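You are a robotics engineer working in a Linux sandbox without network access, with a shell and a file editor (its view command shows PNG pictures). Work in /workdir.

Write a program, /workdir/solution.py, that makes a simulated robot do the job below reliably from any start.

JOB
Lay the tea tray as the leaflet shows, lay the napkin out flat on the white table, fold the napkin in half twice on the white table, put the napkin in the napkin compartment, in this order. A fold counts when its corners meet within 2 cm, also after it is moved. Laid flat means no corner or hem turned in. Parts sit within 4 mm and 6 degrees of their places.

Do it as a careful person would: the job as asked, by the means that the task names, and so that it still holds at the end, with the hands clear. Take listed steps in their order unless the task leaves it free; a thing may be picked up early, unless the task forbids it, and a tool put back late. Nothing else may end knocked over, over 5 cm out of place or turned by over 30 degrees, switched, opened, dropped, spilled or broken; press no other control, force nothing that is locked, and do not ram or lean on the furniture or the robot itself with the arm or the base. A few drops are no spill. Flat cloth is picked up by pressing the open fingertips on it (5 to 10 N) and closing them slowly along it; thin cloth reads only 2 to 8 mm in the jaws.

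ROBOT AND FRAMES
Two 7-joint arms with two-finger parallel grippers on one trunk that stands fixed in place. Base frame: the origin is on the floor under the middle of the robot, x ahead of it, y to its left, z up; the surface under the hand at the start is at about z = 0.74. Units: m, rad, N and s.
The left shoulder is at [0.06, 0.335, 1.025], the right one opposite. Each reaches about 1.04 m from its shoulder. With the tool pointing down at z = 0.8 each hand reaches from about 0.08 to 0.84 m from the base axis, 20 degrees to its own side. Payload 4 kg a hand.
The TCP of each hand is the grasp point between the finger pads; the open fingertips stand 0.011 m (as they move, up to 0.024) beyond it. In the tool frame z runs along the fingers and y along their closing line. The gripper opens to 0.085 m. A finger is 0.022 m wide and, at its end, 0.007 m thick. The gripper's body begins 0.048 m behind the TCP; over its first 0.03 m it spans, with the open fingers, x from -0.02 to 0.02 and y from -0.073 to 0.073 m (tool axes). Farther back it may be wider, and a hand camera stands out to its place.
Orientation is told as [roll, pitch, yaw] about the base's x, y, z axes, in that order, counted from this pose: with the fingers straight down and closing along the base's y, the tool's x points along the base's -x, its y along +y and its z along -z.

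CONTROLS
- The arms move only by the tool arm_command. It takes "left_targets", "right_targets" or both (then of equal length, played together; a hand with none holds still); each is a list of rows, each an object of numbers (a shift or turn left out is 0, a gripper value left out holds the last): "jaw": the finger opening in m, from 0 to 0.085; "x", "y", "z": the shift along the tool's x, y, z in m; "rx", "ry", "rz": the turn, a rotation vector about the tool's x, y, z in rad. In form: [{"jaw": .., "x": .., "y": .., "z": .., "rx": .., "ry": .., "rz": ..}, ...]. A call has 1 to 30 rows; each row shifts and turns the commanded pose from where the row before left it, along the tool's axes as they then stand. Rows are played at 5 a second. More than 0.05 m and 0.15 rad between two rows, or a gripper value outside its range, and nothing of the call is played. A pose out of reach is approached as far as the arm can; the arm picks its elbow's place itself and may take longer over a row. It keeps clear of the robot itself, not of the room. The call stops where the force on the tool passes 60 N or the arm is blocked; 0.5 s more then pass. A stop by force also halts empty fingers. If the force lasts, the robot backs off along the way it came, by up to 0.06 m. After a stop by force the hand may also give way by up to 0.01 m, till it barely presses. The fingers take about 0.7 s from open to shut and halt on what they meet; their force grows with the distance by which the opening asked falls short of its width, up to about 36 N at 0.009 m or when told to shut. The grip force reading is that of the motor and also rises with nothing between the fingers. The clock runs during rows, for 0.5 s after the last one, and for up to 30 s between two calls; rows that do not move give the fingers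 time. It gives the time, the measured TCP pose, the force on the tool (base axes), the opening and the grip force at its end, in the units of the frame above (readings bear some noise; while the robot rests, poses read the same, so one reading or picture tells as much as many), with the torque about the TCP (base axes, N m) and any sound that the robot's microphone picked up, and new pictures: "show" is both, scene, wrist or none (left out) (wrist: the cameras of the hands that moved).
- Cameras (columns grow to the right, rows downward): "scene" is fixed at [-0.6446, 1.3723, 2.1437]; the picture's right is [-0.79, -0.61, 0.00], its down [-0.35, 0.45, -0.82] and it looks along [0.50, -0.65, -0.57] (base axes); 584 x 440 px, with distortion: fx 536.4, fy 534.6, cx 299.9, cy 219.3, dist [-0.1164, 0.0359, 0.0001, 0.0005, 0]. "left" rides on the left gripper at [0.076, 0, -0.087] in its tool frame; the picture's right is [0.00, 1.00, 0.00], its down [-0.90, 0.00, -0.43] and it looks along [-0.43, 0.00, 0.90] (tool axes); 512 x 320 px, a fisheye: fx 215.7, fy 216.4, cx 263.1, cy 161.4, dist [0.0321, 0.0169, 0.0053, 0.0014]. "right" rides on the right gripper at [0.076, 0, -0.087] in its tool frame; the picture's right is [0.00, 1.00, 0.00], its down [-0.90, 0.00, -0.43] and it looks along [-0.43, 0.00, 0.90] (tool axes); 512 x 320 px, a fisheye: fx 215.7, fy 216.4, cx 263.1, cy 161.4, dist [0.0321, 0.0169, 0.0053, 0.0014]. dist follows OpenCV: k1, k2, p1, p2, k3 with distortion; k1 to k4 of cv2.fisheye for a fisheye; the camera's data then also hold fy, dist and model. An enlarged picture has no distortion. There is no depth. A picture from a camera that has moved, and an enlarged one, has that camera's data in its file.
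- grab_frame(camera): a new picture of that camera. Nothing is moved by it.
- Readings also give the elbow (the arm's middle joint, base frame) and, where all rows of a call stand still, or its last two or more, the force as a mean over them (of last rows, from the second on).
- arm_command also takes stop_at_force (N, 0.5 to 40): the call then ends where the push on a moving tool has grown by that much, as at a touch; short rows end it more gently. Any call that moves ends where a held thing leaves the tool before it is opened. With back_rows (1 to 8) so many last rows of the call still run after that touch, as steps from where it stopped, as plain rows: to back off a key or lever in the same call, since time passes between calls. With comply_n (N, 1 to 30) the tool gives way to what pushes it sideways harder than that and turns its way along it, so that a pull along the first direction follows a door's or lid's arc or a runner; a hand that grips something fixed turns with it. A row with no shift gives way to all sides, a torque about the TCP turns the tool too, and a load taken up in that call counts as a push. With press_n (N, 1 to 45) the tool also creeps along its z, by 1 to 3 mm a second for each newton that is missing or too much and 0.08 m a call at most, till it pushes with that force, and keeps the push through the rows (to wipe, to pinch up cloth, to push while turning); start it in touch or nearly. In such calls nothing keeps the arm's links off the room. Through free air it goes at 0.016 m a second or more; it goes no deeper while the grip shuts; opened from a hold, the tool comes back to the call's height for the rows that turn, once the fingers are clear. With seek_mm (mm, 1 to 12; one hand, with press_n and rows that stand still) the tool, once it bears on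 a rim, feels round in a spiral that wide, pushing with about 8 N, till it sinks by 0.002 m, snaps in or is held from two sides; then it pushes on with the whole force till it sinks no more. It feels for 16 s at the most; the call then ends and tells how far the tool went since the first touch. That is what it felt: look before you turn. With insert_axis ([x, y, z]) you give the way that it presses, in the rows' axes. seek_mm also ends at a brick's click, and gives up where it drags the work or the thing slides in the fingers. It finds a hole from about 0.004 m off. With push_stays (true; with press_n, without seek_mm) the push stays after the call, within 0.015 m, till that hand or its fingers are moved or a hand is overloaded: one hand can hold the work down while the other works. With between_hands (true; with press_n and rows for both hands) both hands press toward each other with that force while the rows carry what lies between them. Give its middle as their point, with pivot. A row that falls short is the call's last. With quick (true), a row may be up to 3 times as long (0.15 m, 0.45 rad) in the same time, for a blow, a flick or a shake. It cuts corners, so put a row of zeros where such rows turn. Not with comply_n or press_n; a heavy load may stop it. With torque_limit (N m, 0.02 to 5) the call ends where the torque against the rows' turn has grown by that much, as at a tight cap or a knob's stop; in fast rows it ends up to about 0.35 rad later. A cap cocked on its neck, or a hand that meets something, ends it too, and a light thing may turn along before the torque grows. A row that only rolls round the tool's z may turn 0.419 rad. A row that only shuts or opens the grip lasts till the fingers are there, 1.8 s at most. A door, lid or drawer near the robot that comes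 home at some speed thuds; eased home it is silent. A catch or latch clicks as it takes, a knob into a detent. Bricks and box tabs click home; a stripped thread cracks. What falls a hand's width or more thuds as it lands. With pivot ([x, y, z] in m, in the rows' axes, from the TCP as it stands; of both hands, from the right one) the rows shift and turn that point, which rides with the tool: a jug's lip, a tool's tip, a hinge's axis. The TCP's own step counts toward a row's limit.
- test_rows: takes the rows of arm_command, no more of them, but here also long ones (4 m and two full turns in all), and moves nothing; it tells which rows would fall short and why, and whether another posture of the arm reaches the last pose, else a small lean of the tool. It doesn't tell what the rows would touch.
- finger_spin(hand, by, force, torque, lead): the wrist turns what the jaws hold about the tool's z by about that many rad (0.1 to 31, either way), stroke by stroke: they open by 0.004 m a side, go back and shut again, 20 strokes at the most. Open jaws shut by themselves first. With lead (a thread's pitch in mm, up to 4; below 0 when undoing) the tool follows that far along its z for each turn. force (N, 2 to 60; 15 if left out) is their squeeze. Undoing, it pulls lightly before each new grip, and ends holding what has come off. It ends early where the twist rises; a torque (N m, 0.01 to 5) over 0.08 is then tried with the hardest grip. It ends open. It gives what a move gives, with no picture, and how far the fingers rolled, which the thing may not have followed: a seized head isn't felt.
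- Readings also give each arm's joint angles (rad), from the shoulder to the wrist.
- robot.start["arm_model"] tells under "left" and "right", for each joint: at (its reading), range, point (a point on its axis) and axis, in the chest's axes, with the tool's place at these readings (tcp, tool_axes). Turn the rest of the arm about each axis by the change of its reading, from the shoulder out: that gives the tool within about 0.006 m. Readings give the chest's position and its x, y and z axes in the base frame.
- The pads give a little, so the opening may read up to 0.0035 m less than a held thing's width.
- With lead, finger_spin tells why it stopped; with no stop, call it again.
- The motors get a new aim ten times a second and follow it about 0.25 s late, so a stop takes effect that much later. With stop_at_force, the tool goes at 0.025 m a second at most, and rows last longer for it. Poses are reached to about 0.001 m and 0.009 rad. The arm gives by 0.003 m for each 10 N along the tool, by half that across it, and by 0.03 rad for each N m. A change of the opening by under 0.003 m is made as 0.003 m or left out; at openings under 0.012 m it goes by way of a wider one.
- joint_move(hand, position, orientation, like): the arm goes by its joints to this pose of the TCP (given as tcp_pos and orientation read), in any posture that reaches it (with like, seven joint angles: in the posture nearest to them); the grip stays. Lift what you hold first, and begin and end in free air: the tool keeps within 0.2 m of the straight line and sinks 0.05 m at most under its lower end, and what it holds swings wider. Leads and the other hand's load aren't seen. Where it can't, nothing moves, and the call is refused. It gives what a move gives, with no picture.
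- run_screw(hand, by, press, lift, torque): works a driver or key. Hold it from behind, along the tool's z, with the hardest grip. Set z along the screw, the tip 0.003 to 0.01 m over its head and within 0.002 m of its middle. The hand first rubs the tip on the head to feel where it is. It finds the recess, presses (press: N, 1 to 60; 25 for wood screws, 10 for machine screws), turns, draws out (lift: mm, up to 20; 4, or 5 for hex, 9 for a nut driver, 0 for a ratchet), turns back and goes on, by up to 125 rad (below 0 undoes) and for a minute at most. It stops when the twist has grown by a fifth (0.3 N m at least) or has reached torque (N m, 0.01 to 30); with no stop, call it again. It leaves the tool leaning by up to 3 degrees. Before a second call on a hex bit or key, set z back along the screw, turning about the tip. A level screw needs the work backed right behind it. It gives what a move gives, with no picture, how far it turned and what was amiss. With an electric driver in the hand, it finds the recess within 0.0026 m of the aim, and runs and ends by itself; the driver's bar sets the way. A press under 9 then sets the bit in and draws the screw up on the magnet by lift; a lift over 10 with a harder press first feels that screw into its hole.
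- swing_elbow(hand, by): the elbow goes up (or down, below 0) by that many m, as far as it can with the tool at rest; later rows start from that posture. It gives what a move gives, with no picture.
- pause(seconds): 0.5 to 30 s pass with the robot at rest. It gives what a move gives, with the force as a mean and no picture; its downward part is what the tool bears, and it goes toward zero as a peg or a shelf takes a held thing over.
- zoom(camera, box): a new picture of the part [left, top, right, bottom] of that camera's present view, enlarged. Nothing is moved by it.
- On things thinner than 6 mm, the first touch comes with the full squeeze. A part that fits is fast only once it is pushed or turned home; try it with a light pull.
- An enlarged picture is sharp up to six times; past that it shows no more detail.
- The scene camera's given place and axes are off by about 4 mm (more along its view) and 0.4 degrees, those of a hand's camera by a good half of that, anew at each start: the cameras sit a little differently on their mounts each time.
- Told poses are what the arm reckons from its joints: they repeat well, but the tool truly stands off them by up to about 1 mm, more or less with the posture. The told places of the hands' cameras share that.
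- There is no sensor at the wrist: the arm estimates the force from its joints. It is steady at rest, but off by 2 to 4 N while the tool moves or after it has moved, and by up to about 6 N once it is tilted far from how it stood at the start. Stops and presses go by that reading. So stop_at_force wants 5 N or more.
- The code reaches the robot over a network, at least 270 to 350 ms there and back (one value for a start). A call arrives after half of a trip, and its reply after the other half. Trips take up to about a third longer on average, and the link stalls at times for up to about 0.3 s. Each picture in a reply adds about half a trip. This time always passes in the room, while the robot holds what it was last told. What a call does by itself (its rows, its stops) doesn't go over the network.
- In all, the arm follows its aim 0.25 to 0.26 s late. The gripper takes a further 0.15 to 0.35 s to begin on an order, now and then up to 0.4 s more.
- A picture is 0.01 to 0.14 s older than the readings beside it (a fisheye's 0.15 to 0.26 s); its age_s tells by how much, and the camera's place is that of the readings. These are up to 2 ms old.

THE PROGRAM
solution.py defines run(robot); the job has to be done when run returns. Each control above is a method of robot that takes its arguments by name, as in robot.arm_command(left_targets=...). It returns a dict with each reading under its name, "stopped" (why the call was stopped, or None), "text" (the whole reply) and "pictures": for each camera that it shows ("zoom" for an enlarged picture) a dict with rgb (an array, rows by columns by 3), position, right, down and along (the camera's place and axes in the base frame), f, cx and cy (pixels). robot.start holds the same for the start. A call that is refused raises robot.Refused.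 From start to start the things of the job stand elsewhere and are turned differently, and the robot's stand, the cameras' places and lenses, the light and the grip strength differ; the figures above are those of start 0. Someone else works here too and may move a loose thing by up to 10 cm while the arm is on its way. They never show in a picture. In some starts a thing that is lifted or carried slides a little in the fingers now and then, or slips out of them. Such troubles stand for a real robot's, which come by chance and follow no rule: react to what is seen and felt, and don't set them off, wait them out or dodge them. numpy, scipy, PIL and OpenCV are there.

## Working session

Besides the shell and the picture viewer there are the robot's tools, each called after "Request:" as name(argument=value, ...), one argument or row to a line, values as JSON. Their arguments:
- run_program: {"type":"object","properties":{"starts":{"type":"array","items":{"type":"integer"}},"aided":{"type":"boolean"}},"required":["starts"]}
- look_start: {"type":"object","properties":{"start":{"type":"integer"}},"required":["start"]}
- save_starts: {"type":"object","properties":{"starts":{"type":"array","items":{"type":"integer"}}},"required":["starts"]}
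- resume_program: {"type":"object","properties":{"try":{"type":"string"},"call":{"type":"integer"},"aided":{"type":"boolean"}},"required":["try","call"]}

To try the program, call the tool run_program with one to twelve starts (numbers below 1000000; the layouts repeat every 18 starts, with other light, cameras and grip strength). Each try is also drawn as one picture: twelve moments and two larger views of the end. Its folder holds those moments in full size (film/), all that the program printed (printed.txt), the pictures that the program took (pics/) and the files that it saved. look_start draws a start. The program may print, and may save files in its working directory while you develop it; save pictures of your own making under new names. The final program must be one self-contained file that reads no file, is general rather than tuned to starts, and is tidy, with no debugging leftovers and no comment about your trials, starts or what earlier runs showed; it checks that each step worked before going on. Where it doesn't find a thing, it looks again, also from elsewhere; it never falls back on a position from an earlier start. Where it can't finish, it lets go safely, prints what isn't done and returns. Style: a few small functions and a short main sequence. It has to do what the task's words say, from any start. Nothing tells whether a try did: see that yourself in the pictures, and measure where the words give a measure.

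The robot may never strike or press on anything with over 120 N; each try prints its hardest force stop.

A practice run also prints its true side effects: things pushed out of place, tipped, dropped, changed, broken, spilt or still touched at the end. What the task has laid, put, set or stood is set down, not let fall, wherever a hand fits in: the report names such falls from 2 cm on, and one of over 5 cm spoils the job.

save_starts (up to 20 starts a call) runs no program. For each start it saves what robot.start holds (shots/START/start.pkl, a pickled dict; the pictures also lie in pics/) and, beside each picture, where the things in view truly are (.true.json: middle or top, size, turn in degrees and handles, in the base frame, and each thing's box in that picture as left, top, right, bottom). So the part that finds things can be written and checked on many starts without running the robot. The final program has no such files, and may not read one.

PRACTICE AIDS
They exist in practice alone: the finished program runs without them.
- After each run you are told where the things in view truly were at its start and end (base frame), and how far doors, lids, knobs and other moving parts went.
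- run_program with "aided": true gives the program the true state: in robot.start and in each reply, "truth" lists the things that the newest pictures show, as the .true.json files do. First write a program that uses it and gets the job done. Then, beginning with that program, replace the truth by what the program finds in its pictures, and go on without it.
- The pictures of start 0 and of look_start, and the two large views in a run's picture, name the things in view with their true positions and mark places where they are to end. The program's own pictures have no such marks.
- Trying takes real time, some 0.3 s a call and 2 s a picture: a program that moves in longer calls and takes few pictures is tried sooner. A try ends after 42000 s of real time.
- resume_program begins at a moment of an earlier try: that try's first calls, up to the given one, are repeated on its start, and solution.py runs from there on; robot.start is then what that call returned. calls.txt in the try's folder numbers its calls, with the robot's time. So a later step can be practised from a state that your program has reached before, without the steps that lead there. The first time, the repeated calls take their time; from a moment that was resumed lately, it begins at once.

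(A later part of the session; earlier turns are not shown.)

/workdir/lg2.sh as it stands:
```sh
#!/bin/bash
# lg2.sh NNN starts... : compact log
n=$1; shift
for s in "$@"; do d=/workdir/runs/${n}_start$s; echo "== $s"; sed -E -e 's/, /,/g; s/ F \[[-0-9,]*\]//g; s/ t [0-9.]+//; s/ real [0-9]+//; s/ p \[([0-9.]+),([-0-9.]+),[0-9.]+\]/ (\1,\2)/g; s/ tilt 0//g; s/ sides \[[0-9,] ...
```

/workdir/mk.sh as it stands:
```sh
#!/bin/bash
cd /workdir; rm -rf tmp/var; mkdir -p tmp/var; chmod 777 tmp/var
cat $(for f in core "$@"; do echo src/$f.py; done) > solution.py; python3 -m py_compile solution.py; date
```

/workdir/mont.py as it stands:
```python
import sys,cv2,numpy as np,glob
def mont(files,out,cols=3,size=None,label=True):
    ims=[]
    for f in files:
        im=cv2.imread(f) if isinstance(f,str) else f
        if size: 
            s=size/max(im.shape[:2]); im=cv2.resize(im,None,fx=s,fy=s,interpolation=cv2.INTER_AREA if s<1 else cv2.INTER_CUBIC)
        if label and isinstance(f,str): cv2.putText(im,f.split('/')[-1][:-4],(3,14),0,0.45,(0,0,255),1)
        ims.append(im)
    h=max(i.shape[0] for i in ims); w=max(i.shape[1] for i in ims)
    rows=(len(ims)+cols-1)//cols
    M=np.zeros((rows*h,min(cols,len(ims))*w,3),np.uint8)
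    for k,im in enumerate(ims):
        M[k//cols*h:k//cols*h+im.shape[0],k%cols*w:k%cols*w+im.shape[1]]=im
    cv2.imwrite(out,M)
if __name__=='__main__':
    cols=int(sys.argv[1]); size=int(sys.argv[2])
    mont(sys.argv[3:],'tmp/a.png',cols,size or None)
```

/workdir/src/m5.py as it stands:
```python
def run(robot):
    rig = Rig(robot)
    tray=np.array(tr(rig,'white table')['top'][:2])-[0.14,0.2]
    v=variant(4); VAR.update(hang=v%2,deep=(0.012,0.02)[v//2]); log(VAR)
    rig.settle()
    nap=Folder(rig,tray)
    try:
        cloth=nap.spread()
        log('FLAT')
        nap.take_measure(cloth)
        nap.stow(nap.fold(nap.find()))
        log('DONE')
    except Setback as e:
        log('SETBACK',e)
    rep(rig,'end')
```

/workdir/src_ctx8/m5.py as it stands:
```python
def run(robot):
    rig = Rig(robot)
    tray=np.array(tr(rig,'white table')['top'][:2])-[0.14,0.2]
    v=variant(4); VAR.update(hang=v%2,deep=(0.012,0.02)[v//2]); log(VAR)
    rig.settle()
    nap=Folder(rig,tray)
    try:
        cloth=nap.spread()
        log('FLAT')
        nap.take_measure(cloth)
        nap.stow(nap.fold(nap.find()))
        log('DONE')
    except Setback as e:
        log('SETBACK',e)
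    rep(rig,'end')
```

Request:
resume_program(
  try="062_start3",
  call=74,
  aided=true,
)

```text
start 3: the program ran to its end; ended at 345 s after 61 calls; force stops 0; side effects: none; picture: runs/063_start3/film.png
truly, at the start (base frame, m): coaster middle [0.467, -0.528, 0.748], turned -74.0 degrees; teacup middle [0.689, -0.342, 0.773], turned -92.0 degrees; teacup cover middle [0.527, -0.423, 0.753], turned 123.0 degrees; sugar pot middle [0.817, -0.382, 0.761], turned -69.0 degrees; sugar pot lid middle [0.581, -0.314, 0.753], turned 122.0 degrees; creamer middle [0.686, -0.474, 0.766], turned -137.0 degrees; napkin middle [0.533, 0.193, 0.757], its own corners [[0.596, 0.203, 0.741], [0.561, 0.266, 0.755], [0.448, 0.284, 0.744], [0.58, 0.165, 0.741]], 22% lying open; white table top [0.745, 0.07, 0.74], turned 90.0 degrees; napkin compartment top [0.545, -0.13, 0.746], turned -90.0 degrees; tea tray middle [0.605, -0.13, 0.749], turned -90.0 degrees
truly, at the end (base frame, m): coaster middle [0.467, -0.528, 0.748], turned -74.0 degrees; teacup middle [0.689, -0.342, 0.773], turned -92.0 degrees; teacup cover middle [0.527, -0.423, 0.753], turned 123.0 degrees; sugar pot middle [0.817, -0.382, 0.761], turned -69.0 degrees; sugar pot lid middle [0.581, -0.314, 0.753], turned 122.0 degrees; creamer middle [0.686, -0.474, 0.766], turned -137.0 degrees; napkin middle [0.545, -0.147, 0.749], its own corners [[0.483, -0.079, 0.75], [0.486, -0.077, 0.747], [0.486, -0.074, 0.748], [0.483, -0.081, 0.749]], 26% lying open; white table top [0.745, 0.07, 0.74], turned 90.0 degrees; napkin compartment top [0.545, -0.13, 0.746], turned -90.0 degrees; tea tray middle [0.605, -0.13, 0.749], turned -90.0 degrees; leaflet middle [0.894, -0.096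, 0.873], turned -88.0 degrees
```

```bash
cd /workdir; d=$(ls -d runs/*_start3 | tail -1); echo $d; W=220 ./lg2.sh $(basename $d | cut -c1-3) 3 | tail -n +4; tail -5 $d/printed.txt; python3 mont.py 6 300 $(ls $d/c*.png) $(ls $d/v*.png | tail -5)
```

```text
runs/063_start3
V0 area 0.99 misfit [4,4] hems [275,268,263,274] z [4,10,1,1] top 11
  gaps c3 gap 2.8 z 1 in 1 | c0 gap -0.0 z 4 in -4 | c1 gap 3.5 z 10 in 3 | c2 gap 3.1 z 1 in 3
V1 area 0.98 misfit [5,4] hems [275,268,263,274] z [4,10,1,1] top 11
ORDER ABCD [0,3,2,1] z [4,1,1,10]
DO fold_once
  pinched | l jaw 2.0 (0.578,0.302) yaw 90 | r jaw 2.0 (0.576,0.065) yaw -90
V2 area 0.50 misfit [6,15] over 1 143 PAIRS [[1,4,4],[3,8,0]] top 17
DO fold_twice
   snap faces jaw 2.0 PAIRS [[1,0,0],[1,5,1]]
V3 area 0.25 misfit [5,5] over 3 1 SPREAD 6 x [-1,-1,2,1] y [1,1,3,-4] z [4,3,2,1] top 19
DO stow
   snap scoop jaw 11.3 SPREAD 6 x [-1,-1,2,1] y [-1,0,4,-2] z [4,3,2,1]
  swing [0.38,-0.41,1.28] -> [0.37,-0.33,1.31]
  swing [0.37,-0.44,1.29] -> [0.37,-0.4,1.3]
V4 area 0.25 misfit [5,3] over 2 3 SPREAD 9 x [-2,-1,2,2] y [-3,-3,5,2] z [11,10,8,7] top 24
V5 area 0.25 misfit [5,4] over 1 3 SPREAD 8 x [-2,-2,2,2] y [-1,-3,4,1] z [10,9,8,7] top 22
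DONEls: cannot access 'runs/063_start3/c*.png': No such file or directory
```

```bash
cd /workdir; sed -i 's/v=variant(4).*/v=variant(2); VAR.update(pin=1,high=0.04,z=0.003,press=(6,10)[v]); log(VAR)/' src/m5.py && cp src/*.py src_ctx8/ && ./mk.sh tray cloth fold hooks m5
```

```text
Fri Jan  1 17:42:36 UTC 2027
```

Request:
run_program(
  starts=[0,1,2,4,5,6,7,8,9,10,11,14],
  aided=true,
)

```text
start 0: the program crashed; ended at 1658 s after 519 calls; force stops 0; side effects: none; picture: runs/064_start0/film.png
truly, at the start (base frame, m): coaster middle [0.31, -0.322, 0.748], turned 69.0 degrees; teacup middle [0.455, -0.35, 0.773], turned 64.0 degrees; teacup cover middle [0.455, -0.486, 0.753], turned 114.0 degrees; sugar pot middle [0.655, -0.3, 0.761], turned -74.0 degrees; sugar pot lid middle [0.302, -0.48, 0.753], turned 175.0 degrees; creamer middle [0.635, -0.384, 0.766], turned 82.0 degrees; napkin middle [0.447, 0.116, 0.761], its own corners [[0.492, 0.134, 0.741], [0.442, 0.212, 0.745], [0.367, 0.141, 0.741], [0.504, 0.073, 0.741]], 21% lying open; white table top [0.595, 0.07, 0.74], turned 90.0 degrees; napkin compartment top [0.395, -0.13, 0.746], turned -90.0 degrees; leaflet middle [0.773, 0.061, 0.873], turned -95.0 degrees; tea tray middle [0.455, -0.13, 0.749], turned -90.0 degrees
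truly, at the end (base frame, m): coaster middle [0.31, -0.322, 0.748], turned 69.0 degrees; teacup middle [0.455, -0.35, 0.773], turned 64.0 degrees; teacup cover middle [0.455, -0.486, 0.753], turned 114.0 degrees; sugar pot middle [0.655, -0.3, 0.761], turned -74.0 degrees; sugar pot lid middle [0.302, -0.48, 0.753], turned 175.0 degrees; creamer middle [0.635, -0.384, 0.766], turned 82.0 degrees; napkin middle [0.563, 0.221, 0.748], its own corners [[0.646, 0.3, 0.741], [0.674, 0.103, 0.741], [0.615, 0.278, 0.748], [0.404, 0.24, 0.743]], 42% lying open; white table top [0.595, 0.07, 0.74], turned 90.0 degrees; napkin compartment top [0.395, -0.13, 0.746], turned -90.0 degrees; tea tray middle [0.455, -0.13, 0.749], turned -90.0 degrees
in lay_by_best_hem
    self.lay_by(hem)
    ~~~~~~~~~~~^^^^^
  File "solution.py", line 1250, in g
    r=f(self,*a,**k)
  File "solution.py", line 1022, in lay_by
    carry = self.pinch({h: Spot(xy - 0.015 * SIDE[h] * along + 0.027 * hem.inward, heading(across), -heading(across)) for h, xy in zip(HANDS, hem)})
  File "solution.py", line 1250, in g
    r=f(self,*a,**k)
  File "solution.py", line 836, in pinch
    grips = self.choose_grips(spots, z, holder)
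  File "solution.py", line 815, in choose_grips
    options = {h: self.grips(h, s, z, yaws and yaws[h]) for h, s in spots.items()}
                  ~~~~~~~~~~^^^^^^^^^^^^^^^^^^^^^^^^^^^
  File "solution.py", line 811, in grips
    raise OutOfReach(f"the napkin is out of the {hand} hand's reach")
<run_path>.OutOfReach: the napkin is out of the left hand's reach

During handling of the above exception, another exception occurred:

Traceback (most recent call last):
  File "solution.py", line 1330, in run
    cloth=nap.spread()
  File "solution.py", line 1250, in g
    r=f(self,*a,**k)
  File "solution.py", line 1086, in spread
    if relaid > 7 or cloth.share < 0.42 or not self.lay_by_best_hem(cloth):
                                               ~~~~~~~~~~~~~~~~~~~~^^^^^^^
  File "solution.py", line 1044, in lay_by_best_hem
    self.recover()
    ~~~~~~~~~~~~^^
  File "solution.py", line 963, in recover
    rig.attempt({hand: [raised(rig.pose(hand), 0.002)._replace(jaw=max(0.04, rig.width(hand)))]})
    ~~~~~~~~~~~^^^^^^^^^^^^^^^^^^^^^^^^^^^^^^^^^^^^^^^^^^^^^^^^^^^^^^^^^^^^^^^^^^^^^^^^^^^^^^^^^^
  File "solution.py", line 300, in attempt
    return self.play(self.rows(ways, step), **options)
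           ~~~~~~~~~^^^^^^^^^^^^^^^^^^^^^^^^^^^^^^^^^^
  File "solution.py", line 1250, in g
    r=f(self,*a,**k)
  File "solution.py", line 294, in play
    self.last = self.robot.arm_command(**{h + "_targets": r[i:i + 30] for h, r in rows.items()}, **options)
                ~~~~~~~~~~~~~~~~~~~~~~^^^^^^^^^^^^^^^^^^^^^^^^^^^^^^^^^^^^^^^^^^^^^^^^^^^^^^^^^^^^^^^^^^^^^
Refused: 0.0851 is not a number from 0 to 0.085

start 1: the program ran to its end; ended at 881 s after 312 calls; force stops 0; side effects: none; picture: runs/064_start1/film.png
truly, at the start (base frame, m): coaster middle [0.567, -0.6, 0.748], turned -93.0 degrees; teacup middle [0.568, -0.435, 0.773], turned -3.0 degrees; teacup cover middle [0.773, -0.371, 0.753], turned 66.0 degrees; sugar pot middle [0.772, -0.468, 0.761], turned 69.0 degrees; sugar pot lid middle [0.459, -0.358, 0.753], turned 23.0 degrees; creamer middle [0.488, -0.433, 0.766], turned -80.0 degrees; napkin middle [0.568, 0.082, 0.759], its own corners [[0.606, 0.104, 0.741], [0.562, 0.174, 0.755], [0.485, 0.065, 0.741], [0.655, 0.054, 0.754]], 23% lying open; white table top [0.745, 0.02, 0.74], turned 90.0 degrees; napkin compartment top [0.545, -0.18, 0.746], turned -90.0 degrees; tea tray middle [0.605, -0.18, 0.749], turned -90.0 degrees
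truly, at the end (base frame, m): coaster middle [0.567, -0.6, 0.748], turned -93.0 degrees; teacup middle [0.568, -0.435, 0.773], turned -3.0 degrees; teacup cover middle [0.773, -0.371, 0.753], turned 66.0 degrees; sugar pot middle [0.772, -0.468, 0.761], turned 69.0 degrees; sugar pot lid middle [0.459, -0.358, 0.753], turned 23.0 degrees; creamer middle [0.488, -0.433, 0.766], turned -80.0 degrees; napkin middle [0.544, -0.19, 0.749], its own corners [[0.48, -0.131, 0.755], [0.484, -0.114, 0.747], [0.485, -0.116, 0.75], [0.477, -0.137, 0.752]], 27% lying open; white table top [0.745, 0.02, 0.74], turned 90.0 degrees; napkin compartment top [0.545, -0.18, 0.746], turned -90.0 degrees; tea tray middle [0.605, -0.18, 0.749], turned -90.0 degrees
[ WARN:0@2452.978] global loadsave.cpp:1063 imwrite_ Unsupported depth image for selected encoder is fallbacked to CV_8U.

start 2: the program crashed; ended at 310 s after 95 calls; force stops 0; side effects: tt napkin is still touched; picture: runs/064_start2/film.png
truly, at the start (base frame, m): coaster middle [0.547, -0.357, 0.748], turned -9.0 degrees; teacup middle [0.65, -0.443, 0.773], turned 155.0 degrees; teacup cover middle [0.483, -0.519, 0.753], turned 31.0 degrees; sugar pot middle [0.875, -0.331, 0.761], turned -6.0 degrees; sugar pot lid middle [0.605, -0.556, 0.753], turned -175.0 degrees; creamer middle [0.759, -0.413, 0.766], turned -24.0 degrees; napkin middle [0.585, 0.082, 0.758], its own corners [[0.624, 0.098, 0.741], [0.577, 0.166, 0.744], [0.513, 0.071, 0.763], [0.655, 0.009, 0.741]], 23% lying open; white table top [0.695, 0.02, 0.74], turned 90.0 degrees; napkin compartment top [0.495, -0.18, 0.746], turned -90.0 degrees; tea tray middle [0.555, -0.18, 0.749], turned -90.0 degrees; leaflet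 middle [0.891, -0.06, 0.873], turned -80.0 degrees
truly, at the end (base frame, m): coaster middle [0.547, -0.357, 0.748], turned -9.0 degrees; teacup middle [0.65, -0.443, 0.773], turned 155.0 degrees; teacup cover middle [0.483, -0.519, 0.753], turned 31.0 degrees; sugar pot middle [0.875, -0.331, 0.761], turned -6.0 degrees; sugar pot lid middle [0.605, -0.556, 0.753], turned -175.0 degrees; creamer middle [0.759, -0.413, 0.766], turned -24.0 degrees; napkin middle [0.417, 0.141, 0.756], its own corners [[0.495, 0.152, 0.742], [0.407, -0.006, 0.772], [0.43, 0.226, 0.744], [0.369, 0.174, 0.741]], 25% lying open; white table top [0.695, 0.02, 0.74], turned 90.0 degrees; napkin compartment top [0.495, -0.18, 0.746], turned -90.0 degrees; tea tray middle [0.555, -0.18, 0.749], turned -90.0 degrees
"left", apex, -X - Y, "right", (0.012, 0.034, 0.05), TWO_LAYERS))
                 ~~~~~~~~~~~~~^^^^^^^^^^^^^^^^^^^^^^^^^^^^^^^^^^^^^^^^^^^^^^^^^^^^^^^^^^^^^^^^^
  File "solution.py", line 978, in take_tip
    carry = self.pinch({hand: tip_spot(look(), inward, deeper)}, holder=holder)
                                       ~~~~^^
  File "solution.py", line 998, in apex
    return self.see("left", base + 0.1 * X, 0.2).tip_far_from(base - X)
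           ~~~~~~~~^^^^^^^^^^^^^^^^^^^^^^^^^^^^^
  File "solution.py", line 943, in see
    self.rig.go(hand, viewpoint(hand, xy, min(0.46, 0.1 + 1.4 * half), SIDE[hand] * np.pi))
    ~~~~~~~~~~~^^^^^^^^^^^^^^^^^^^^^^^^^^^^^^^^^^^^^^^^^^^^^^^^^^^^^^^^^^^^^^^^^^^^^^^^^^^^
  File "solution.py", line 312, in go
    self.move({hand: way}, step)
    ~~~~~~~~~^^^^^^^^^^^^^^^^^^^
  File "solution.py", line 306, in move
    raise Setback(stopped)
<run_path>.Setback: stopped in row 10 (left hand): the arm was blocked (arm near the other arm); the commanded pose is now the measured one

During handling of the above exception, another exception occurred:

Traceback (most recent call last):
  File "solution.py", line 1330, in run
    cloth=nap.spread()
  File "solution.py", line 1250, in g
    r=f(self,*a,**k)
  File "solution.py", line 1091, in spread
    self.recover()
    ~~~~~~~~~~~~^^
  File "solution.py", line 963, in recover
    rig.attempt({hand: [raised(rig.pose(hand), 0.002)._replace(jaw=max(0.04, rig.width(hand)))]})
    ~~~~~~~~~~~^^^^^^^^^^^^^^^^^^^^^^^^^^^^^^^^^^^^^^^^^^^^^^^^^^^^^^^^^^^^^^^^^^^^^^^^^^^^^^^^^^
  File "solution.py", line 300, in attempt
    return self.play(self.rows(ways, step), **options)
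           ~~~~~~~~~^^^^^^^^^^^^^^^^^^^^^^^^^^^^^^^^^^
  File "solution.py", line 1250, in g
    r=f(self,*a,**k)
  File "solution.py", line 294, in play
    self.last = self.robot.arm_command(**{h + "_targets": r[i:i + 30] for h, r in rows.items()}, **options)
                ~~~~~~~~~~~~~~~~~~~~~~^^^^^^^^^^^^^^^^^^^^^^^^^^^^^^^^^^^^^^^^^^^^^^^^^^^^^^^^^^^^^^^^^^^^^
Refused: 0.0853 is not a number from 0 to 0.085

start 4: the program ran to its end; ended at 551 s after 196 calls; force stops 0; side effects: none; picture: runs/064_start4/film.png
truly, at the start (base frame, m): coaster middle [0.405, -0.452, 0.748], turned 19.0 degrees; teacup middle [0.485, -0.381, 0.773], turned 88.0 degrees; teacup cover middle [0.544, -0.584, 0.753], turned -167.0 degrees; sugar pot middle [0.667, -0.355, 0.761], turned -56.0 degrees; sugar pot lid middle [0.629, -0.443, 0.753], turned 61.0 degrees; creamer middle [0.726, -0.475, 0.766], turned 172.0 degrees; napkin middle [0.47, 0.114, 0.755], its own corners [[0.527, 0.142, 0.741], [0.562, 0.179, 0.754], [0.421, 0.19, 0.741], [0.51, 0.068, 0.741]], 24% lying open; white table top [0.695, 0.02, 0.74], turned 90.0 degrees; napkin compartment top [0.495, -0.18, 0.746], turned -90.0 degrees; tea tray middle [0.555, -0.18, 0.749], turned -90.0 degrees
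truly, at the end (base frame, m): coaster middle [0.405, -0.452, 0.748], turned 19.0 degrees; teacup middle [0.485, -0.381, 0.773], turned 88.0 degrees; teacup cover middle [0.544, -0.584, 0.753], turned -167.0 degrees; sugar pot middle [0.667, -0.355, 0.761], turned -56.0 degrees; sugar pot lid middle [0.629, -0.443, 0.753], turned 61.0 degrees; creamer middle [0.726, -0.475, 0.766], turned 172.0 degrees; napkin middle [0.492, -0.19, 0.75], its own corners [[0.432, -0.125, 0.751], [0.424, -0.139, 0.752], [0.428, -0.116, 0.751], [0.427, -0.127, 0.75]], 27% lying open; white table top [0.695, 0.02, 0.74], turned 90.0 degrees; napkin compartment top [0.495, -0.18, 0.746], turned -90.0 degrees; tea tray middle [0.555, -0.18, 0.749], turned -90.0 degrees
[ WARN:0@2020.459] global loadsave.cpp:1063 imwrite_ Unsupported depth image for selected encoder is fallbacked to CV_8U.

start 5: the program crashed; ended at 160 s after 50 calls; force stops 0; side effects: tt napkin is still touched; picture: runs/064_start5/film.png
truly, at the start (base frame, m): coaster middle [0.348, -0.352, 0.748], turned 33.0 degrees; teacup middle [0.452, -0.306, 0.773], turned 22.0 degrees; teacup cover middle [0.317, -0.481, 0.753], turned -88.0 degrees; sugar pot middle [0.549, -0.309, 0.761], turned -9.0 degrees; sugar pot lid middle [0.614, -0.463, 0.753], turned 15.0 degrees; creamer middle [0.389, -0.471, 0.766], turned -130.0 degrees; napkin middle [0.411, 0.18, 0.762], its own corners [[0.465, 0.207, 0.741], [0.393, 0.261, 0.753], [0.35, 0.23, 0.741], [0.454, 0.182, 0.77]], 19% lying open; white table top [0.595, 0.07, 0.74], turned 90.0 degrees; napkin compartment top [0.395, -0.13, 0.746], turned -90.0 degrees; tea tray middle [0.455, -0.13, 0.749], turned -90.0 degrees; leaflet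 middle [0.791, -0.005, 0.873], turned -81.0 degrees
truly, at the end (base frame, m): coaster middle [0.348, -0.352, 0.748], turned 33.0 degrees; teacup middle [0.452, -0.306, 0.773], turned 22.0 degrees; teacup cover middle [0.317, -0.481, 0.753], turned -88.0 degrees; sugar pot middle [0.549, -0.309, 0.761], turned -9.0 degrees; sugar pot lid middle [0.614, -0.463, 0.753], turned 15.0 degrees; creamer middle [0.389, -0.471, 0.766], turned -130.0 degrees; napkin middle [0.367, 0.207, 0.747], its own corners [[0.39, 0.196, 0.741], [0.345, 0.044, 0.761], [0.49, 0.18, 0.741], [0.314, 0.277, 0.741]], 38% lying open; white table top [0.595, 0.07, 0.74], turned 90.0 degrees; napkin compartment top [0.395, -0.13, 0.746], turned -90.0 degrees; tea tray middle [0.455, -0.13, 0.749], turned -90.0 degrees; leaflet middle [0.791, -0.005, 0.873], turned -81.0 degrees
"left", apex, -X - Y, "right", (0.012, 0.034, 0.05), TWO_LAYERS))
                 ~~~~~~~~~~~~~^^^^^^^^^^^^^^^^^^^^^^^^^^^^^^^^^^^^^^^^^^^^^^^^^^^^^^^^^^^^^^^^^
  File "solution.py", line 978, in take_tip
    carry = self.pinch({hand: tip_spot(look(), inward, deeper)}, holder=holder)
                                       ~~~~^^
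  File "solution.py", line 998, in apex
    return self.see("left", base + 0.1 * X, 0.2).tip_far_from(base - X)
           ~~~~~~~~^^^^^^^^^^^^^^^^^^^^^^^^^^^^^
  File "solution.py", line 943, in see
    self.rig.go(hand, viewpoint(hand, xy, min(0.46, 0.1 + 1.4 * half), SIDE[hand] * np.pi))
    ~~~~~~~~~~~^^^^^^^^^^^^^^^^^^^^^^^^^^^^^^^^^^^^^^^^^^^^^^^^^^^^^^^^^^^^^^^^^^^^^^^^^^^^
  File "solution.py", line 312, in go
    self.move({hand: way}, step)
    ~~~~~~~~~^^^^^^^^^^^^^^^^^^^
  File "solution.py", line 306, in move
    raise Setback(stopped)
<run_path>.Setback: stopped in row 11 (left hand): the arm was blocked (arm near the other arm); the commanded pose is now the measured one

During handling of the above exception, another exception occurred:

Traceback (most recent call last):
  File "solution.py", line 1330, in run
    cloth=nap.spread()
  File "solution.py", line 1250, in g
    r=f(self,*a,**k)
  File "solution.py", line 1091, in spread
    self.recover()
    ~~~~~~~~~~~~^^
  File "solution.py", line 963, in recover
    rig.attempt({hand: [raised(rig.pose(hand), 0.002)._replace(jaw=max(0.04, rig.width(hand)))]})
    ~~~~~~~~~~~^^^^^^^^^^^^^^^^^^^^^^^^^^^^^^^^^^^^^^^^^^^^^^^^^^^^^^^^^^^^^^^^^^^^^^^^^^^^^^^^^^
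  File "solution.py", line 300, in attempt
    return self.play(self.rows(ways, step), **options)
           ~~~~~~~~~^^^^^^^^^^^^^^^^^^^^^^^^^^^^^^^^^^
  File "solution.py", line 1250, in g
    r=f(self,*a,**k)
  File "solution.py", line 294, in play
    self.last = self.robot.arm_command(**{h + "_targets": r[i:i + 30] for h, r in rows.items()}, **options)
                ~~~~~~~~~~~~~~~~~~~~~~^^^^^^^^^^^^^^^^^^^^^^^^^^^^^^^^^^^^^^^^^^^^^^^^^^^^^^^^^^^^^^^^^^^^^
Refused: 0.0851 is not a number from 0 to 0.085

start 6: the program ran to its end; ended at 418 s after 145 calls; force stops 0; side effects: none; picture: runs/064_start6/film.png
truly, at the start (base frame, m): coaster middle [0.442, -0.368, 0.748], turned 110.0 degrees; teacup middle [0.564, -0.359, 0.773], turned 159.0 degrees; teacup cover middle [0.468, -0.464, 0.753], turned 102.0 degrees; sugar pot middle [0.672, -0.334, 0.761], turned 48.0 degrees; sugar pot lid middle [0.71, -0.468, 0.753], turned -171.0 degrees; creamer middle [0.552, -0.527, 0.766], turned 165.0 degrees; napkin middle [0.6, 0.237, 0.759], its own corners [[0.65, 0.242, 0.741], [0.605, 0.327, 0.741], [0.568, 0.289, 0.764], [0.624, 0.123, 0.742]], 20% lying open; white table top [0.695, 0.07, 0.74], turned 90.0 degrees; napkin compartment top [0.495, -0.13, 0.746], turned -90.0 degrees; tea tray middle [0.555, -0.13, 0.749], turned -90.0 degrees; leaflet middle [0.862, -0.029, 0.873], turned -94.0 degrees
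truly, at the end (base frame, m): coaster middle [0.442, -0.368, 0.748], turned 110.0 degrees; teacup middle [0.564, -0.359, 0.773], turned 159.0 degrees; teacup cover middle [0.468, -0.464, 0.753], turned 102.0 degrees; sugar pot middle [0.672, -0.334, 0.761], turned 48.0 degrees; sugar pot lid middle [0.71, -0.468, 0.753], turned -171.0 degrees; creamer middle [0.552, -0.527, 0.766], turned 165.0 degrees; napkin middle [0.496, -0.142, 0.749], its own corners [[0.439, -0.069, 0.749], [0.431, -0.08, 0.751], [0.44, -0.073, 0.747], [0.439, -0.072, 0.748]], 26% lying open; white table top [0.695, 0.07, 0.74], turned 90.0 degrees; napkin compartment top [0.495, -0.13, 0.746], turned -90.0 degrees; tea tray middle [0.555, -0.13, 0.749], turned -90.0 degrees; leaflet middle [0.862, -0.029, 0.873], turned -94.0 degrees

start 7: the program ran to its end; ended at 266 s after 92 calls; force stops 0; side effects: tt napkin is still touched; picture: runs/064_start7/film.png
truly, at the start (base frame, m): coaster middle [0.618, -0.35, 0.748], turned -149.0 degrees; teacup middle [0.797, -0.225, 0.773], turned -95.0 degrees; teacup cover middle [0.496, -0.379, 0.753], turned 51.0 degrees; sugar pot middle [0.604, -0.241, 0.761], turned 2.0 degrees; sugar pot lid middle [0.63, -0.475, 0.753], turned 136.0 degrees; creamer middle [0.423, -0.244, 0.766], turned 80.0 degrees; napkin middle [0.423, 0.24, 0.76], its own corners [[0.477, 0.258, 0.741], [0.423, 0.329, 0.744], [0.374, 0.301, 0.741], [0.437, 0.124, 0.778]], 24% lying open; white table top [0.645, 0.12, 0.74], turned 90.0 degrees; napkin compartment top [0.445, -0.08, 0.746], turned -90.0 degrees; tea tray middle [0.505, -0.08, 0.749], turned -90.0 degrees; leaflet middle [0.862, 0.088, 0.873], turned -90.0 degrees
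truly, at the end (base frame, m): coaster middle [0.618, -0.35, 0.748], turned -149.0 degrees; teacup middle [0.797, -0.225, 0.773], turned -95.0 degrees; teacup cover middle [0.496, -0.379, 0.753], turned 51.0 degrees; sugar pot middle [0.604, -0.241, 0.761], turned 2.0 degrees; sugar pot lid middle [0.63, -0.475, 0.753], turned 136.0 degrees; creamer middle [0.423, -0.244, 0.766], turned 80.0 degrees; napkin middle [0.283, 0.17, 0.638], its own corners [[0.309, 0.18, 0.507], [0.244, 0.155, 0.66], [0.245, 0.119, 0.642], [0.292, 0.223, 0.498]], 14% lying open; white table top [0.645, 0.12, 0.74], turned 90.0 degrees; napkin compartment top [0.445, -0.08, 0.746], turned -90.0 degrees; tea tray middle [0.505, -0.08, 0.749], turned -90.0 degrees

start 8: the program ran to its end; ended at 392 s after 139 calls; force stops 0; side effects: none; picture: runs/064_start8/film.png
truly, at the start (base frame, m): coaster middle [0.485, -0.452, 0.748], turned 29.0 degrees; teacup middle [0.852, -0.365, 0.773], turned 41.0 degrees; teacup cover middle [0.387, -0.534, 0.753], turned 77.0 degrees; sugar pot middle [0.731, -0.432, 0.761], turned -66.0 degrees; sugar pot lid middle [0.604, -0.47, 0.753], turned -89.0 degrees; creamer middle [0.636, -0.566, 0.766], turned -174.0 degrees; napkin middle [0.542, 0.113, 0.763], its own corners [[0.588, 0.136, 0.741], [0.51, 0.189, 0.741], [0.485, 0.142, 0.748], [0.609, 0.034, 0.741]], 19% lying open; white table top [0.695, -0.03, 0.74], turned 90.0 degrees; napkin compartment top [0.495, -0.23, 0.746], turned -90.0 degrees; leaflet middle [0.857, -0.049, 0.873], turned -93.0 degrees; tea tray middle [0.555, -0.23, 0.749], turned -90.0 degrees
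truly, at the end (base frame, m): coaster middle [0.485, -0.452, 0.748], turned 29.0 degrees; teacup middle [0.852, -0.365, 0.773], turned 41.0 degrees; teacup cover middle [0.387, -0.534, 0.753], turned 77.0 degrees; sugar pot middle [0.731, -0.432, 0.761], turned -66.0 degrees; sugar pot lid middle [0.604, -0.47, 0.753], turned -89.0 degrees; creamer middle [0.636, -0.566, 0.766], turned -174.0 degrees; napkin middle [0.489, -0.242, 0.75], its own corners [[0.416, -0.184, 0.747], [0.418, -0.185, 0.753], [0.438, -0.166, 0.749], [0.429, -0.178, 0.749]], 26% lying open; white table top [0.695, -0.03, 0.74], turned 90.0 degrees; napkin compartment top [0.495, -0.23, 0.746], turned -90.0 degrees; tea tray middle [0.555, -0.23, 0.749], turned -90.0 degrees

start 9: the program ran to its end; ended at 615 s after 205 calls; force stops 0; side effects: none; picture: runs/064_start9/film.png
truly, at the start (base frame, m): coaster middle [0.509, -0.327, 0.748], turned -88.0 degrees; teacup middle [0.65, -0.315, 0.773], turned -100.0 degrees; teacup cover middle [0.425, -0.523, 0.753], turned -146.0 degrees; sugar pot middle [0.548, -0.449, 0.761], turned -147.0 degrees; sugar pot lid middle [0.751, -0.512, 0.753], turned 20.0 degrees; creamer middle [0.893, -0.309, 0.766], turned 158.0 degrees; napkin middle [0.536, 0.14, 0.758], its own corners [[0.586, 0.166, 0.741], [0.542, 0.241, 0.741], [0.456, 0.149, 0.741], [0.618, 0.098, 0.741]], 25% lying open; white table top [0.745, 0.07, 0.74], turned 90.0 degrees; napkin compartment top [0.545, -0.13, 0.746], turned -90.0 degrees; tea tray middle [0.605, -0.13, 0.749], turned -90.0 degrees
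truly, at the end (base frame, m): coaster middle [0.509, -0.327, 0.748], turned -88.0 degrees; teacup middle [0.65, -0.315, 0.773], turned -100.0 degrees; teacup cover middle [0.425, -0.523, 0.753], turned -146.0 degrees; sugar pot middle [0.548, -0.449, 0.761], turned -147.0 degrees; sugar pot lid middle [0.751, -0.512, 0.753], turned 20.0 degrees; creamer middle [0.893, -0.309, 0.766], turned 158.0 degrees; napkin middle [0.543, -0.142, 0.749], its own corners [[0.485, -0.069, 0.751], [0.48, -0.076, 0.748], [0.48, -0.073, 0.747], [0.477, -0.084, 0.749]], 26% lying open; white table top [0.745, 0.07, 0.74], turned 90.0 degrees; napkin compartment top [0.545, -0.13, 0.746], turned -90.0 degrees; tea tray middle [0.605, -0.13, 0.749], turned -90.0 degrees

start 10: the program crashed; ended at 405 s after 146 calls; force stops 0; side effects: tt napkin on the floor; picture: runs/064_start10/film.png
truly, at the start (base frame, m): coaster middle [0.501, -0.371, 0.748], turned 152.0 degrees; teacup middle [0.406, -0.492, 0.773], turned 65.0 degrees; teacup cover middle [0.585, -0.502, 0.753], turned -44.0 degrees; sugar pot middle [0.619, -0.294, 0.761], turned -8.0 degrees; sugar pot lid middle [0.682, -0.468, 0.753], turned -154.0 degrees; creamer middle [0.386, -0.398, 0.766], turned 34.0 degrees; napkin middle [0.499, 0.202, 0.759], its own corners [[0.547, 0.233, 0.741], [0.515, 0.319, 0.759], [0.427, 0.17, 0.741], [0.555, 0.15, 0.741]], 21% lying open; white table top [0.645, 0.07, 0.74], turned 90.0 degrees; napkin compartment top [0.445, -0.13, 0.746], turned -90.0 degrees; tea tray middle [0.505, -0.13, 0.749], turned -90.0 degrees; leaflet middle [0.813, -0.147, 0.873], turned -83.0 degrees
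truly, at the end (base frame, m): coaster middle [0.501, -0.371, 0.748], turned 152.0 degrees; teacup middle [0.406, -0.492, 0.773], turned 65.0 degrees; teacup cover middle [0.585, -0.502, 0.753], turned -44.0 degrees; sugar pot middle [0.619, -0.294, 0.761], turned -8.0 degrees; sugar pot lid middle [0.682, -0.468, 0.753], turned -154.0 degrees; creamer middle [0.386, -0.398, 0.766], turned 34.0 degrees; napkin middle [0.287, 0.246, 0.012], its own corners [[0.261, 0.349, 0.001], [0.331, 0.235, 0.001], [0.297, 0.364, 0.021], [0.349, 0.19, 0.003]], 26% lying open; white table top [0.645, 0.07, 0.74], turned 90.0 degrees; napkin compartment top [0.445, -0.13, 0.746], turned -90.0 degrees; tea tray middle [0.505, -0.13, 0.749], turned -90.0 degrees; leaflet middle [0.813, -0.147, 0.873], turned -83.0 degrees
Traceback (most recent call last):
  File "solution.py", line 1088, in spread
    self.untangle()
    ~~~~~~~~~~~~~^^
  File "solution.py", line 1250, in g
    r=f(self,*a,**k)
  File "solution.py", line 1001, in untangle
    self.drape({"left": self.take_tip("left", handiest, -Y)["left"]._replace(p=at(end, 0))}, Y, slope(0.35))
                        ~~~~~~~~~~~~~^^^^^^^^^^^^^^^^^^^^^^
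  File "solution.py", line 978, in take_tip
    carry = self.pinch({hand: tip_spot(look(), inward, deeper)}, holder=holder)
  File "solution.py", line 1250, in g
    r=f(self,*a,**k)
  File "solution.py", line 836, in pinch
    grips = self.choose_grips(spots, z, holder)
  File "solution.py", line 815, in choose_grips
    options = {h: self.grips(h, s, z, yaws and yaws[h]) for h, s in spots.items()}
                  ~~~~~~~~~~^^^^^^^^^^^^^^^^^^^^^^^^^^^
  File "solution.py", line 811, in grips
    raise OutOfReach(f"the napkin is out of the {hand} hand's reach")
<run_path>.OutOfReach: the napkin is out of the left hand's reach

During handling of the above exception, another exception occurred:

Traceback (most recent call last):
  File "solution.py", line 1330, in run
    cloth=nap.spread()
  File "solution.py", line 1250, in g
    r=f(self,*a,**k)
  File "solution.py", line 1091, in spread
    self.recover()
    ~~~~~~~~~~~~^^
  File "solution.py", line 963, in recover
    rig.attempt({hand: [raised(rig.pose(hand), 0.002)._replace(jaw=max(0.04, rig.width(hand)))]})
    ~~~~~~~~~~~^^^^^^^^^^^^^^^^^^^^^^^^^^^^^^^^^^^^^^^^^^^^^^^^^^^^^^^^^^^^^^^^^^^^^^^^^^^^^^^^^^
  File "solution.py", line 300, in attempt
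    return self.play(self.rows(ways, step), **options)
           ~~~~~~~~~^^^^^^^^^^^^^^^^^^^^^^^^^^^^^^^^^^
  File "solution.py", line 1250, in g
    r=f(self,*a,**k)
  File "solution.py", line 294, in play
    self.last = self.robot.arm_command(**{h + "_targets": r[i:i + 30] for h, r in rows.items()}, **options)
                ~~~~~~~~~~~~~~~~~~~~~~^^^^^^^^^^^^^^^^^^^^^^^^^^^^^^^^^^^^^^^^^^^^^^^^^^^^^^^^^^^^^^^^^^^^^
Refused: 0.0851 is not a number from 0 to 0.085

start 11: the program ran to its end; ended at 366 s after 123 calls; force stops 0; side effects: tt napkin is still touched; picture: runs/064_start11/film.png
truly, at the start (base frame, m): coaster middle [0.495, -0.422, 0.748], turned -164.0 degrees; teacup middle [0.682, -0.505, 0.773], turned -80.0 degrees; teacup cover middle [0.427, -0.532, 0.753], turned 66.0 degrees; sugar pot middle [0.569, -0.51, 0.761], turned -166.0 degrees; sugar pot lid middle [0.647, -0.429, 0.753], turned -12.0 degrees; creamer middle [0.535, -0.599, 0.766], turned -174.0 degrees; napkin middle [0.521, 0.013, 0.762], its own corners [[0.576, 0.033, 0.741], [0.522, 0.092, 0.743], [0.476, 0.076, 0.744], [0.513, -0.061, 0.769]], 23% lying open; white table top [0.645, -0.03, 0.74], turned 90.0 degrees; napkin compartment top [0.445, -0.23, 0.746], turned -90.0 degrees; tea tray middle [0.505, -0.23, 0.749], turned -90.0 degrees
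truly, at the end (base frame, m): coaster middle [0.495, -0.422, 0.748], turned -164.0 degrees; teacup middle [0.682, -0.505, 0.773], turned -80.0 degrees; teacup cover middle [0.427, -0.532, 0.753], turned 66.0 degrees; sugar pot middle [0.569, -0.51, 0.761], turned -166.0 degrees; sugar pot lid middle [0.647, -0.429, 0.753], turned -12.0 degrees; creamer middle [0.535, -0.599, 0.766], turned -174.0 degrees; napkin middle [0.286, 0.173, 0.631], its own corners [[0.258, 0.182, 0.491], [0.23, 0.134, 0.651], [0.236, 0.144, 0.646], [0.264, 0.18, 0.493]], 12% lying open; white table top [0.645, -0.03, 0.74], turned 90.0 degrees; napkin compartment top [0.445, -0.23, 0.746], turned -90.0 degrees; tea tray middle [0.505, -0.23, 0.749], turned -90.0 degrees

start 14: the program ran to its end; ended at 450 s after 146 calls; force stops 0; side effects: tt napkin is still touched; picture: runs/064_start14/film.png
truly, at the start (base frame, m): coaster middle [0.329, -0.363, 0.748], turned -114.0 degrees; teacup middle [0.715, -0.354, 0.773], turned -164.0 degrees; teacup cover middle [0.391, -0.474, 0.753], turned 169.0 degrees; sugar pot middle [0.52, -0.403, 0.761], turned 62.0 degrees; sugar pot lid middle [0.422, -0.603, 0.753], turned 0.0 degrees; creamer middle [0.501, -0.56, 0.766], turned 145.0 degrees; napkin middle [0.494, 0.122, 0.758], its own corners [[0.535, 0.169, 0.741], [0.501, 0.224, 0.741], [0.412, 0.097, 0.741], [0.596, 0.047, 0.741]], 26% lying open; white table top [0.595, 0.02, 0.74], turned 90.0 degrees; napkin compartment top [0.395, -0.18, 0.746], turned -90.0 degrees; tea tray middle [0.455, -0.18, 0.749], turned -90.0 degrees; leaflet middle [0.78, -0.065, 0.873], turned -99.0 degrees
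truly, at the end (base frame, m): coaster middle [0.329, -0.363, 0.748], turned -114.0 degrees; teacup middle [0.715, -0.354, 0.773], turned -164.0 degrees; teacup cover middle [0.391, -0.474, 0.753], turned 169.0 degrees; sugar pot middle [0.52, -0.403, 0.761], turned 62.0 degrees; sugar pot lid middle [0.422, -0.603, 0.753], turned 0.0 degrees; creamer middle [0.501, -0.56, 0.766], turned 145.0 degrees; napkin middle [0.267, 0.273, 0.732], its own corners [[0.231, 0.419, 0.718], [0.221, 0.153, 0.679], [0.229, 0.148, 0.675], [0.232, 0.416, 0.716]], 38% lying open; white table top [0.595, 0.02, 0.74], turned 90.0 degrees; napkin compartment top [0.395, -0.18, 0.746], turned -90.0 degrees; tea tray middle [0.455, -0.18, 0.749], turned -90.0 degrees
[ WARN:0@1499.612] global loadsave.cpp:1063 imwrite_ Unsupported depth image for selected encoder is fallbacked to CV_8U.
```

```bash
cd /workdir; for s in 1 4 6 8 9 7 11 14; do W=150 ./lg2.sh 064 $s | awk 'NR==1{print} /^FLAT/{f=1} f' | grep -v "swing\|^DO \|edge err\|^FLAT\|^end\|^DONE" | awk '/^V.*area (0.9|1.0)/{l=$0;next} {if(l)print l; l=""; print}' | sed -E 's/misfit \[[0-9,]*\] //; s/ yaw -?[0-9]+//g'; done
```

```text
== 1
V28 area 1.01 hems [273,274,273,268] z [1,1,4,1] top 6
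ORDER ABCD [0,3,2,1] z [1,1,4,1]
  pinched | l jaw 2.0 (0.568,0.255) | r jaw 2.0 (0.572,0.011)
V29 area 0.51 over 3 144 PAIRS [[3,7,4],[4,1,4]] top 19
   snap faces jaw 2.0 PAIRS [[1,2,-1],[1,-1,3]]
V30 area 0.27 over 7 4 SPREAD 15 x [-3,-3,4,2] y [-3,-5,4,5] z [13,10,4,1] top 16
   snap scoop jaw 2.7 SPREAD 19 x [-5,-3,5,3] y [-7,-7,6,7] z [12,8,3,1]
V31 area 0.28 over 7 14 SPREAD 27 x [-5,-3,4,2] y [-12,-13,11,13] z [16,14,10,7] top 22
  STOPPED stopped in row 2 (right hand): the held thing left the tool
V32 area 0.27 over 5 9 SPREAD 25 x [-2,-5,4,3] y [-7,-13,8,10] z [15,12,10,7] top 21
== 4
V19 area 0.96 hems [270,266,269,266] z [5,4,1,5] top 9
ORDER ABCD [1,0,3,2] z [4,5,5,1]
  pinched | l jaw 2.0 (0.578,0.252) | r jaw 2.0 (0.568,0.015)
V20 area 0.48 over 1 147 PAIRS [[1,-8,9],[-1,-9,3]] top 20
   snap faces jaw 2.0 PAIRS [[6,-7,8],[-2,-10,2]]
V21 area 0.26 over 6 3 SPREAD 16 x [-5,6,-3,0] y [-7,5,-3,5] z [6,4,4,4] top 23
   snap scoop jaw 2.3 SPREAD 19 x [-5,7,-2,1] y [-9,6,-3,6] z [6,4,4,4]
V22 area 0.27 over 3 14 SPREAD 26 x [-5,5,-1,1] y [-14,3,1,11] z [11,11,10,11] top 29
V23 area 0.27 over 3 13 SPREAD 23 x [-4,4,-1,0] y [-12,2,0,11] z [12,11,10,11] top 29
== 6
V14 area 0.99 hems [273,270,273,267] z [1,1,1,8] top 10
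ORDER ABCD [1,0,3,2] z [1,1,8,1]
  pinched | l jaw 2.0 (0.568,0.308) | r jaw 2.0 (0.567,0.07)
V15 area 0.50 over 3 139 PAIRS [[1,-1,2],[-1,-1,6]] top 18
   snap faces jaw 2.0 PAIRS [[0,0,2],[-1,-2,7]]
V16 area 0.26 over 6 4 SPREAD 9 x [-5,-1,1,3] y [-1,1,-1,0] z [4,2,1,1] top 12
   snap scoop jaw 8.5 SPREAD 13 x [-3,-1,1,3] y [-8,4,2,3] z [6,4,3,1]
V17 area 0.26 over 5 1 SPREAD 19 x [-7,1,3,4] y [-11,5,4,4] z [10,9,8,7] top 26
V18 area 0.25 over 5 1 SPREAD 14 x [-6,2,2,3] y [-6,5,2,1] z [11,9,8,7] top 22
== 8
V14 area 0.99 hems [274,266,270,269] z [2,6,6,1] top 10
ORDER ABCD [3,2,1,0] z [1,6,6,2]
  pinched | l jaw 2.0 (0.582,0.207) | r jaw 2.0 (0.571,-0.033)
V15 area 0.50 over 2 142 PAIRS [[2,-2,12],[1,-5,5]] top 19
   snap faces jaw 2.0 PAIRS [[5,-4,5],[0,-7,5]]
V16 area 0.25 over 6 7 SPREAD 28 x [1,10,-6,-7] y [4,13,-11,-6] z [1,1,2,1] top 28
   snap scoop jaw 2.0 SPREAD 27 x [0,10,-5,-6] y [-2,14,-9,-4] z [2,1,3,1]
V17 area 0.26 over 9 12 SPREAD 25 x [1,12,-6,-8] y [-3,12,-5,-3] z [10,10,12,7] top 29
V18 area 0.27 over 11 13 SPREAD 28 x [4,13,-7,-9] y [0,12,-7,-6] z [9,9,13,7] top 26
== 9
V19 area 0.98 hems [273,271,268,274] z [1,1,1,1] top 8
ORDER ABCD [3,0,1,2] z [1,1,1,1]
  pinched | l jaw 2.0 (0.566,0.302) | r jaw 2.0 (0.57,0.062)
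V20 area 0.50 over -0 141 PAIRS [[-1,0,8],[5,-6,1]] top 19
   snap faces jaw 2.0 PAIRS [[0,-4,4],[5,-5,1]]
V21 area 0.26 over 6 5 SPREAD 13 x [-2,4,1,-2] y [-1,7,-4,-1] z [6,8,2,1] top 19
   snap scoop jaw 9.5 SPREAD 13 x [-3,4,0,-1] y [-4,8,-4,-1] z [3,4,2,1]
V22 area 0.26 over 4 6 SPREAD 21 x [-5,5,0,0] y [-11,7,1,4] z [9,11,8,7] top 26
V23 area 0.26 over 3 5 SPREAD 17 x [-4,5,-1,-1] y [-8,7,0,3] z [9,11,8,7] top 25
== 7
V11 area 1.00 hems [271,274,276,272] z [7,4,1,1] top 7
ORDER ABCD [2,1,0,3] z [1,4,7,1]
  pinched | l jaw 2.0 (0.525,0.356) | r jaw 2.0 (0.523,0.116)
V12 area 0.06 hems [47,169,40,184] z [-233,-80,-98,-242] top 18
SETBACK the napkin is not in view
== 11
V14 area 0.99 hems [270,273,271,275] z [4,3,1,1] top 7
ORDER ABCD [2,1,0,3] z [1,3,4,1]
  pinched | l jaw 2.0 (0.532,0.209) | r jaw 2.0 (0.525,-0.031)
V15 area 0.06 hems [7,169,13,158] z [-249,-89,-95,-247] top 17
SETBACK the napkin is not in view
== 14
V16 area 1.00 hems [273,273,268,273] z [1,3,1,1] top 8
ORDER ABCD [2,1,0,3] z [1,3,1,1]
  pinched | l jaw 1.9 (0.468,0.254) | r jaw 1.9 (0.474,0.012)
V17 area 0.35 hems [4,269,11,271] z [-22,-61,-66,-24] top 17
SETBACK the napkin is not in view
```

```bash
cd /workdir && for s in 0 1 2 4 5 6 7 8 9 10 11 14; do echo -n "$s: "; grep "edge err" runs/064_start$s/log.txt | awk '{printf "%s ",$3}'; echo; done; grep -h "gaps\|unbend" runs/064_start*/log.txt | sed 's/ real.*//' | cut -c1-140; python3 mont.py 6 320 runs/064_start8/{v15,s00_faces,v16,s01_scoop,v17}.png runs/064_start14/v17.png runs/064_start1/{v29,v30,s01_scoop,v31}.png runs/064_start4/{v20,v21}.png
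```

```text
0: -47.0 
1: -1.0 -1.0 
2: 5.0 
4: -0.0 1.0 
5: -50.0 
6: -0.0 -0.0 
7: -97.0 -98.0 
8: 1.0 1.0 
9: 1.0 -0.0 
10: -98.0 
11: -96.0 -98.0 
14: -48.0 -48.0 
DO unbend
DO unbend
  gaps c0 gap 5.0 z 1 in -1 | c3 gap 9.0 z 13 in 15 | c2 gap 2.1 z 1 in 5 | c1 gap 10.7 z 10 in 13
DO unbend
  gaps c0 gap 5.0 z 1 in -1 | c3 gap 1.3 z 3 in 1 | c2 gap 1.4 z 1 in 3 | c1 gap 11.3 z 9 in 13
DO unbend
DO unbend
  gaps c1 gap 19.8 z 1 in 33 | c2 gap -2.2 z 1 in -3 | c3 gap 6.6 z 4 in 8 | c0 gap 3.5 z 1 in -1
DO unbend
DO unbend
  gaps c1 gap 10.8 z 11 in 16 | c2 gap -2.6 z 1 in -3 | c3 gap 9.3 z 1 in 9 | c0 gap 3.4 z 1 in 0
DO unbend
  gaps c0 gap 3.6 z 1 in -0 | c1 gap 1.2 z 1 in 0 | c2 gap 0.2 z 5 in -1 | c3 gap 8.5 z 1 in 8
DO unbend
  gaps c0 gap 3.6 z 1 in 0 | c1 gap 0.8 z 1 in -0 | c2 gap 0.1 z 5 in -1 | c3 gap 6.3 z 1 in 6
  gaps c3 gap 3.5 z 1 in 3 | c0 gap 2.1 z 1 in -2 | c1 gap 0.7 z 1 in -1 | c2 gap 1.5 z 4 in 2
  gaps c2 gap 1.5 z 1 in 2 | c3 gap 2.4 z 1 in 4 | c0 gap -3.7 z 4 in -8 | c1 gap 1.0 z 1 in -2
  gaps c1 gap 1.6 z 3 in 2 | c2 gap 1.6 z 1 in 3 | c3 gap 0.8 z 1 in -1 | c0 gap 1.7 z 4 in -4
DO unbend
  gaps c1 gap 6.0 z 13 in 6 | c2 gap 1.5 z 1 in 0 | c3 gap 2.0 z 1 in 0 | c0 gap 3.4 z 1 in 0
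DO unbend
  gaps c1 gap 5.7 z 5 in 5 | c2 gap 1.0 z 1 in 1 | c3 gap 2.2 z 1 in -0 | c0 gap 3.3 z 1 in 1
DO unbend
  gaps c0 gap 6.2 z 6 in 6 | c1 gap 0.6 z 4 in 1 | c2 gap -1.0 z 1 in -4 | c3 gap 1.4 z 5 in -1
  gaps c0 gap 4.9 z 5 in 5 | c1 gap 0.7 z 4 in 1 | c2 gap -1.1 z 1 in -4 | c3 gap 1.8 z 5 in -0
  gaps c0 gap 3.5 z 1 in 1 | c1 gap -0.0 z 1 in -2 | c2 gap 2.8 z 1 in 2 | c3 gap 1.4 z 8 in 1
  gaps c1 gap 1.6 z 4 in -2 | c2 gap 0.7 z 1 in 2 | c3 gap 0.7 z 1 in 2 | c0 gap 2.8 z 7 in -3
  gaps c2 gap 3.2 z 6 in 2 | c3 gap 3.5 z 1 in 1 | c0 gap -0.2 z 2 in -3 | c1 gap 0.4 z 6 in 2
  gaps c0 gap 3.7 z 1 in -3 | c3 gap -0.0 z 1 in -3 | c2 gap 1.3 z 1 in 3 | c1 gap 4.2 z 1 in 5
```

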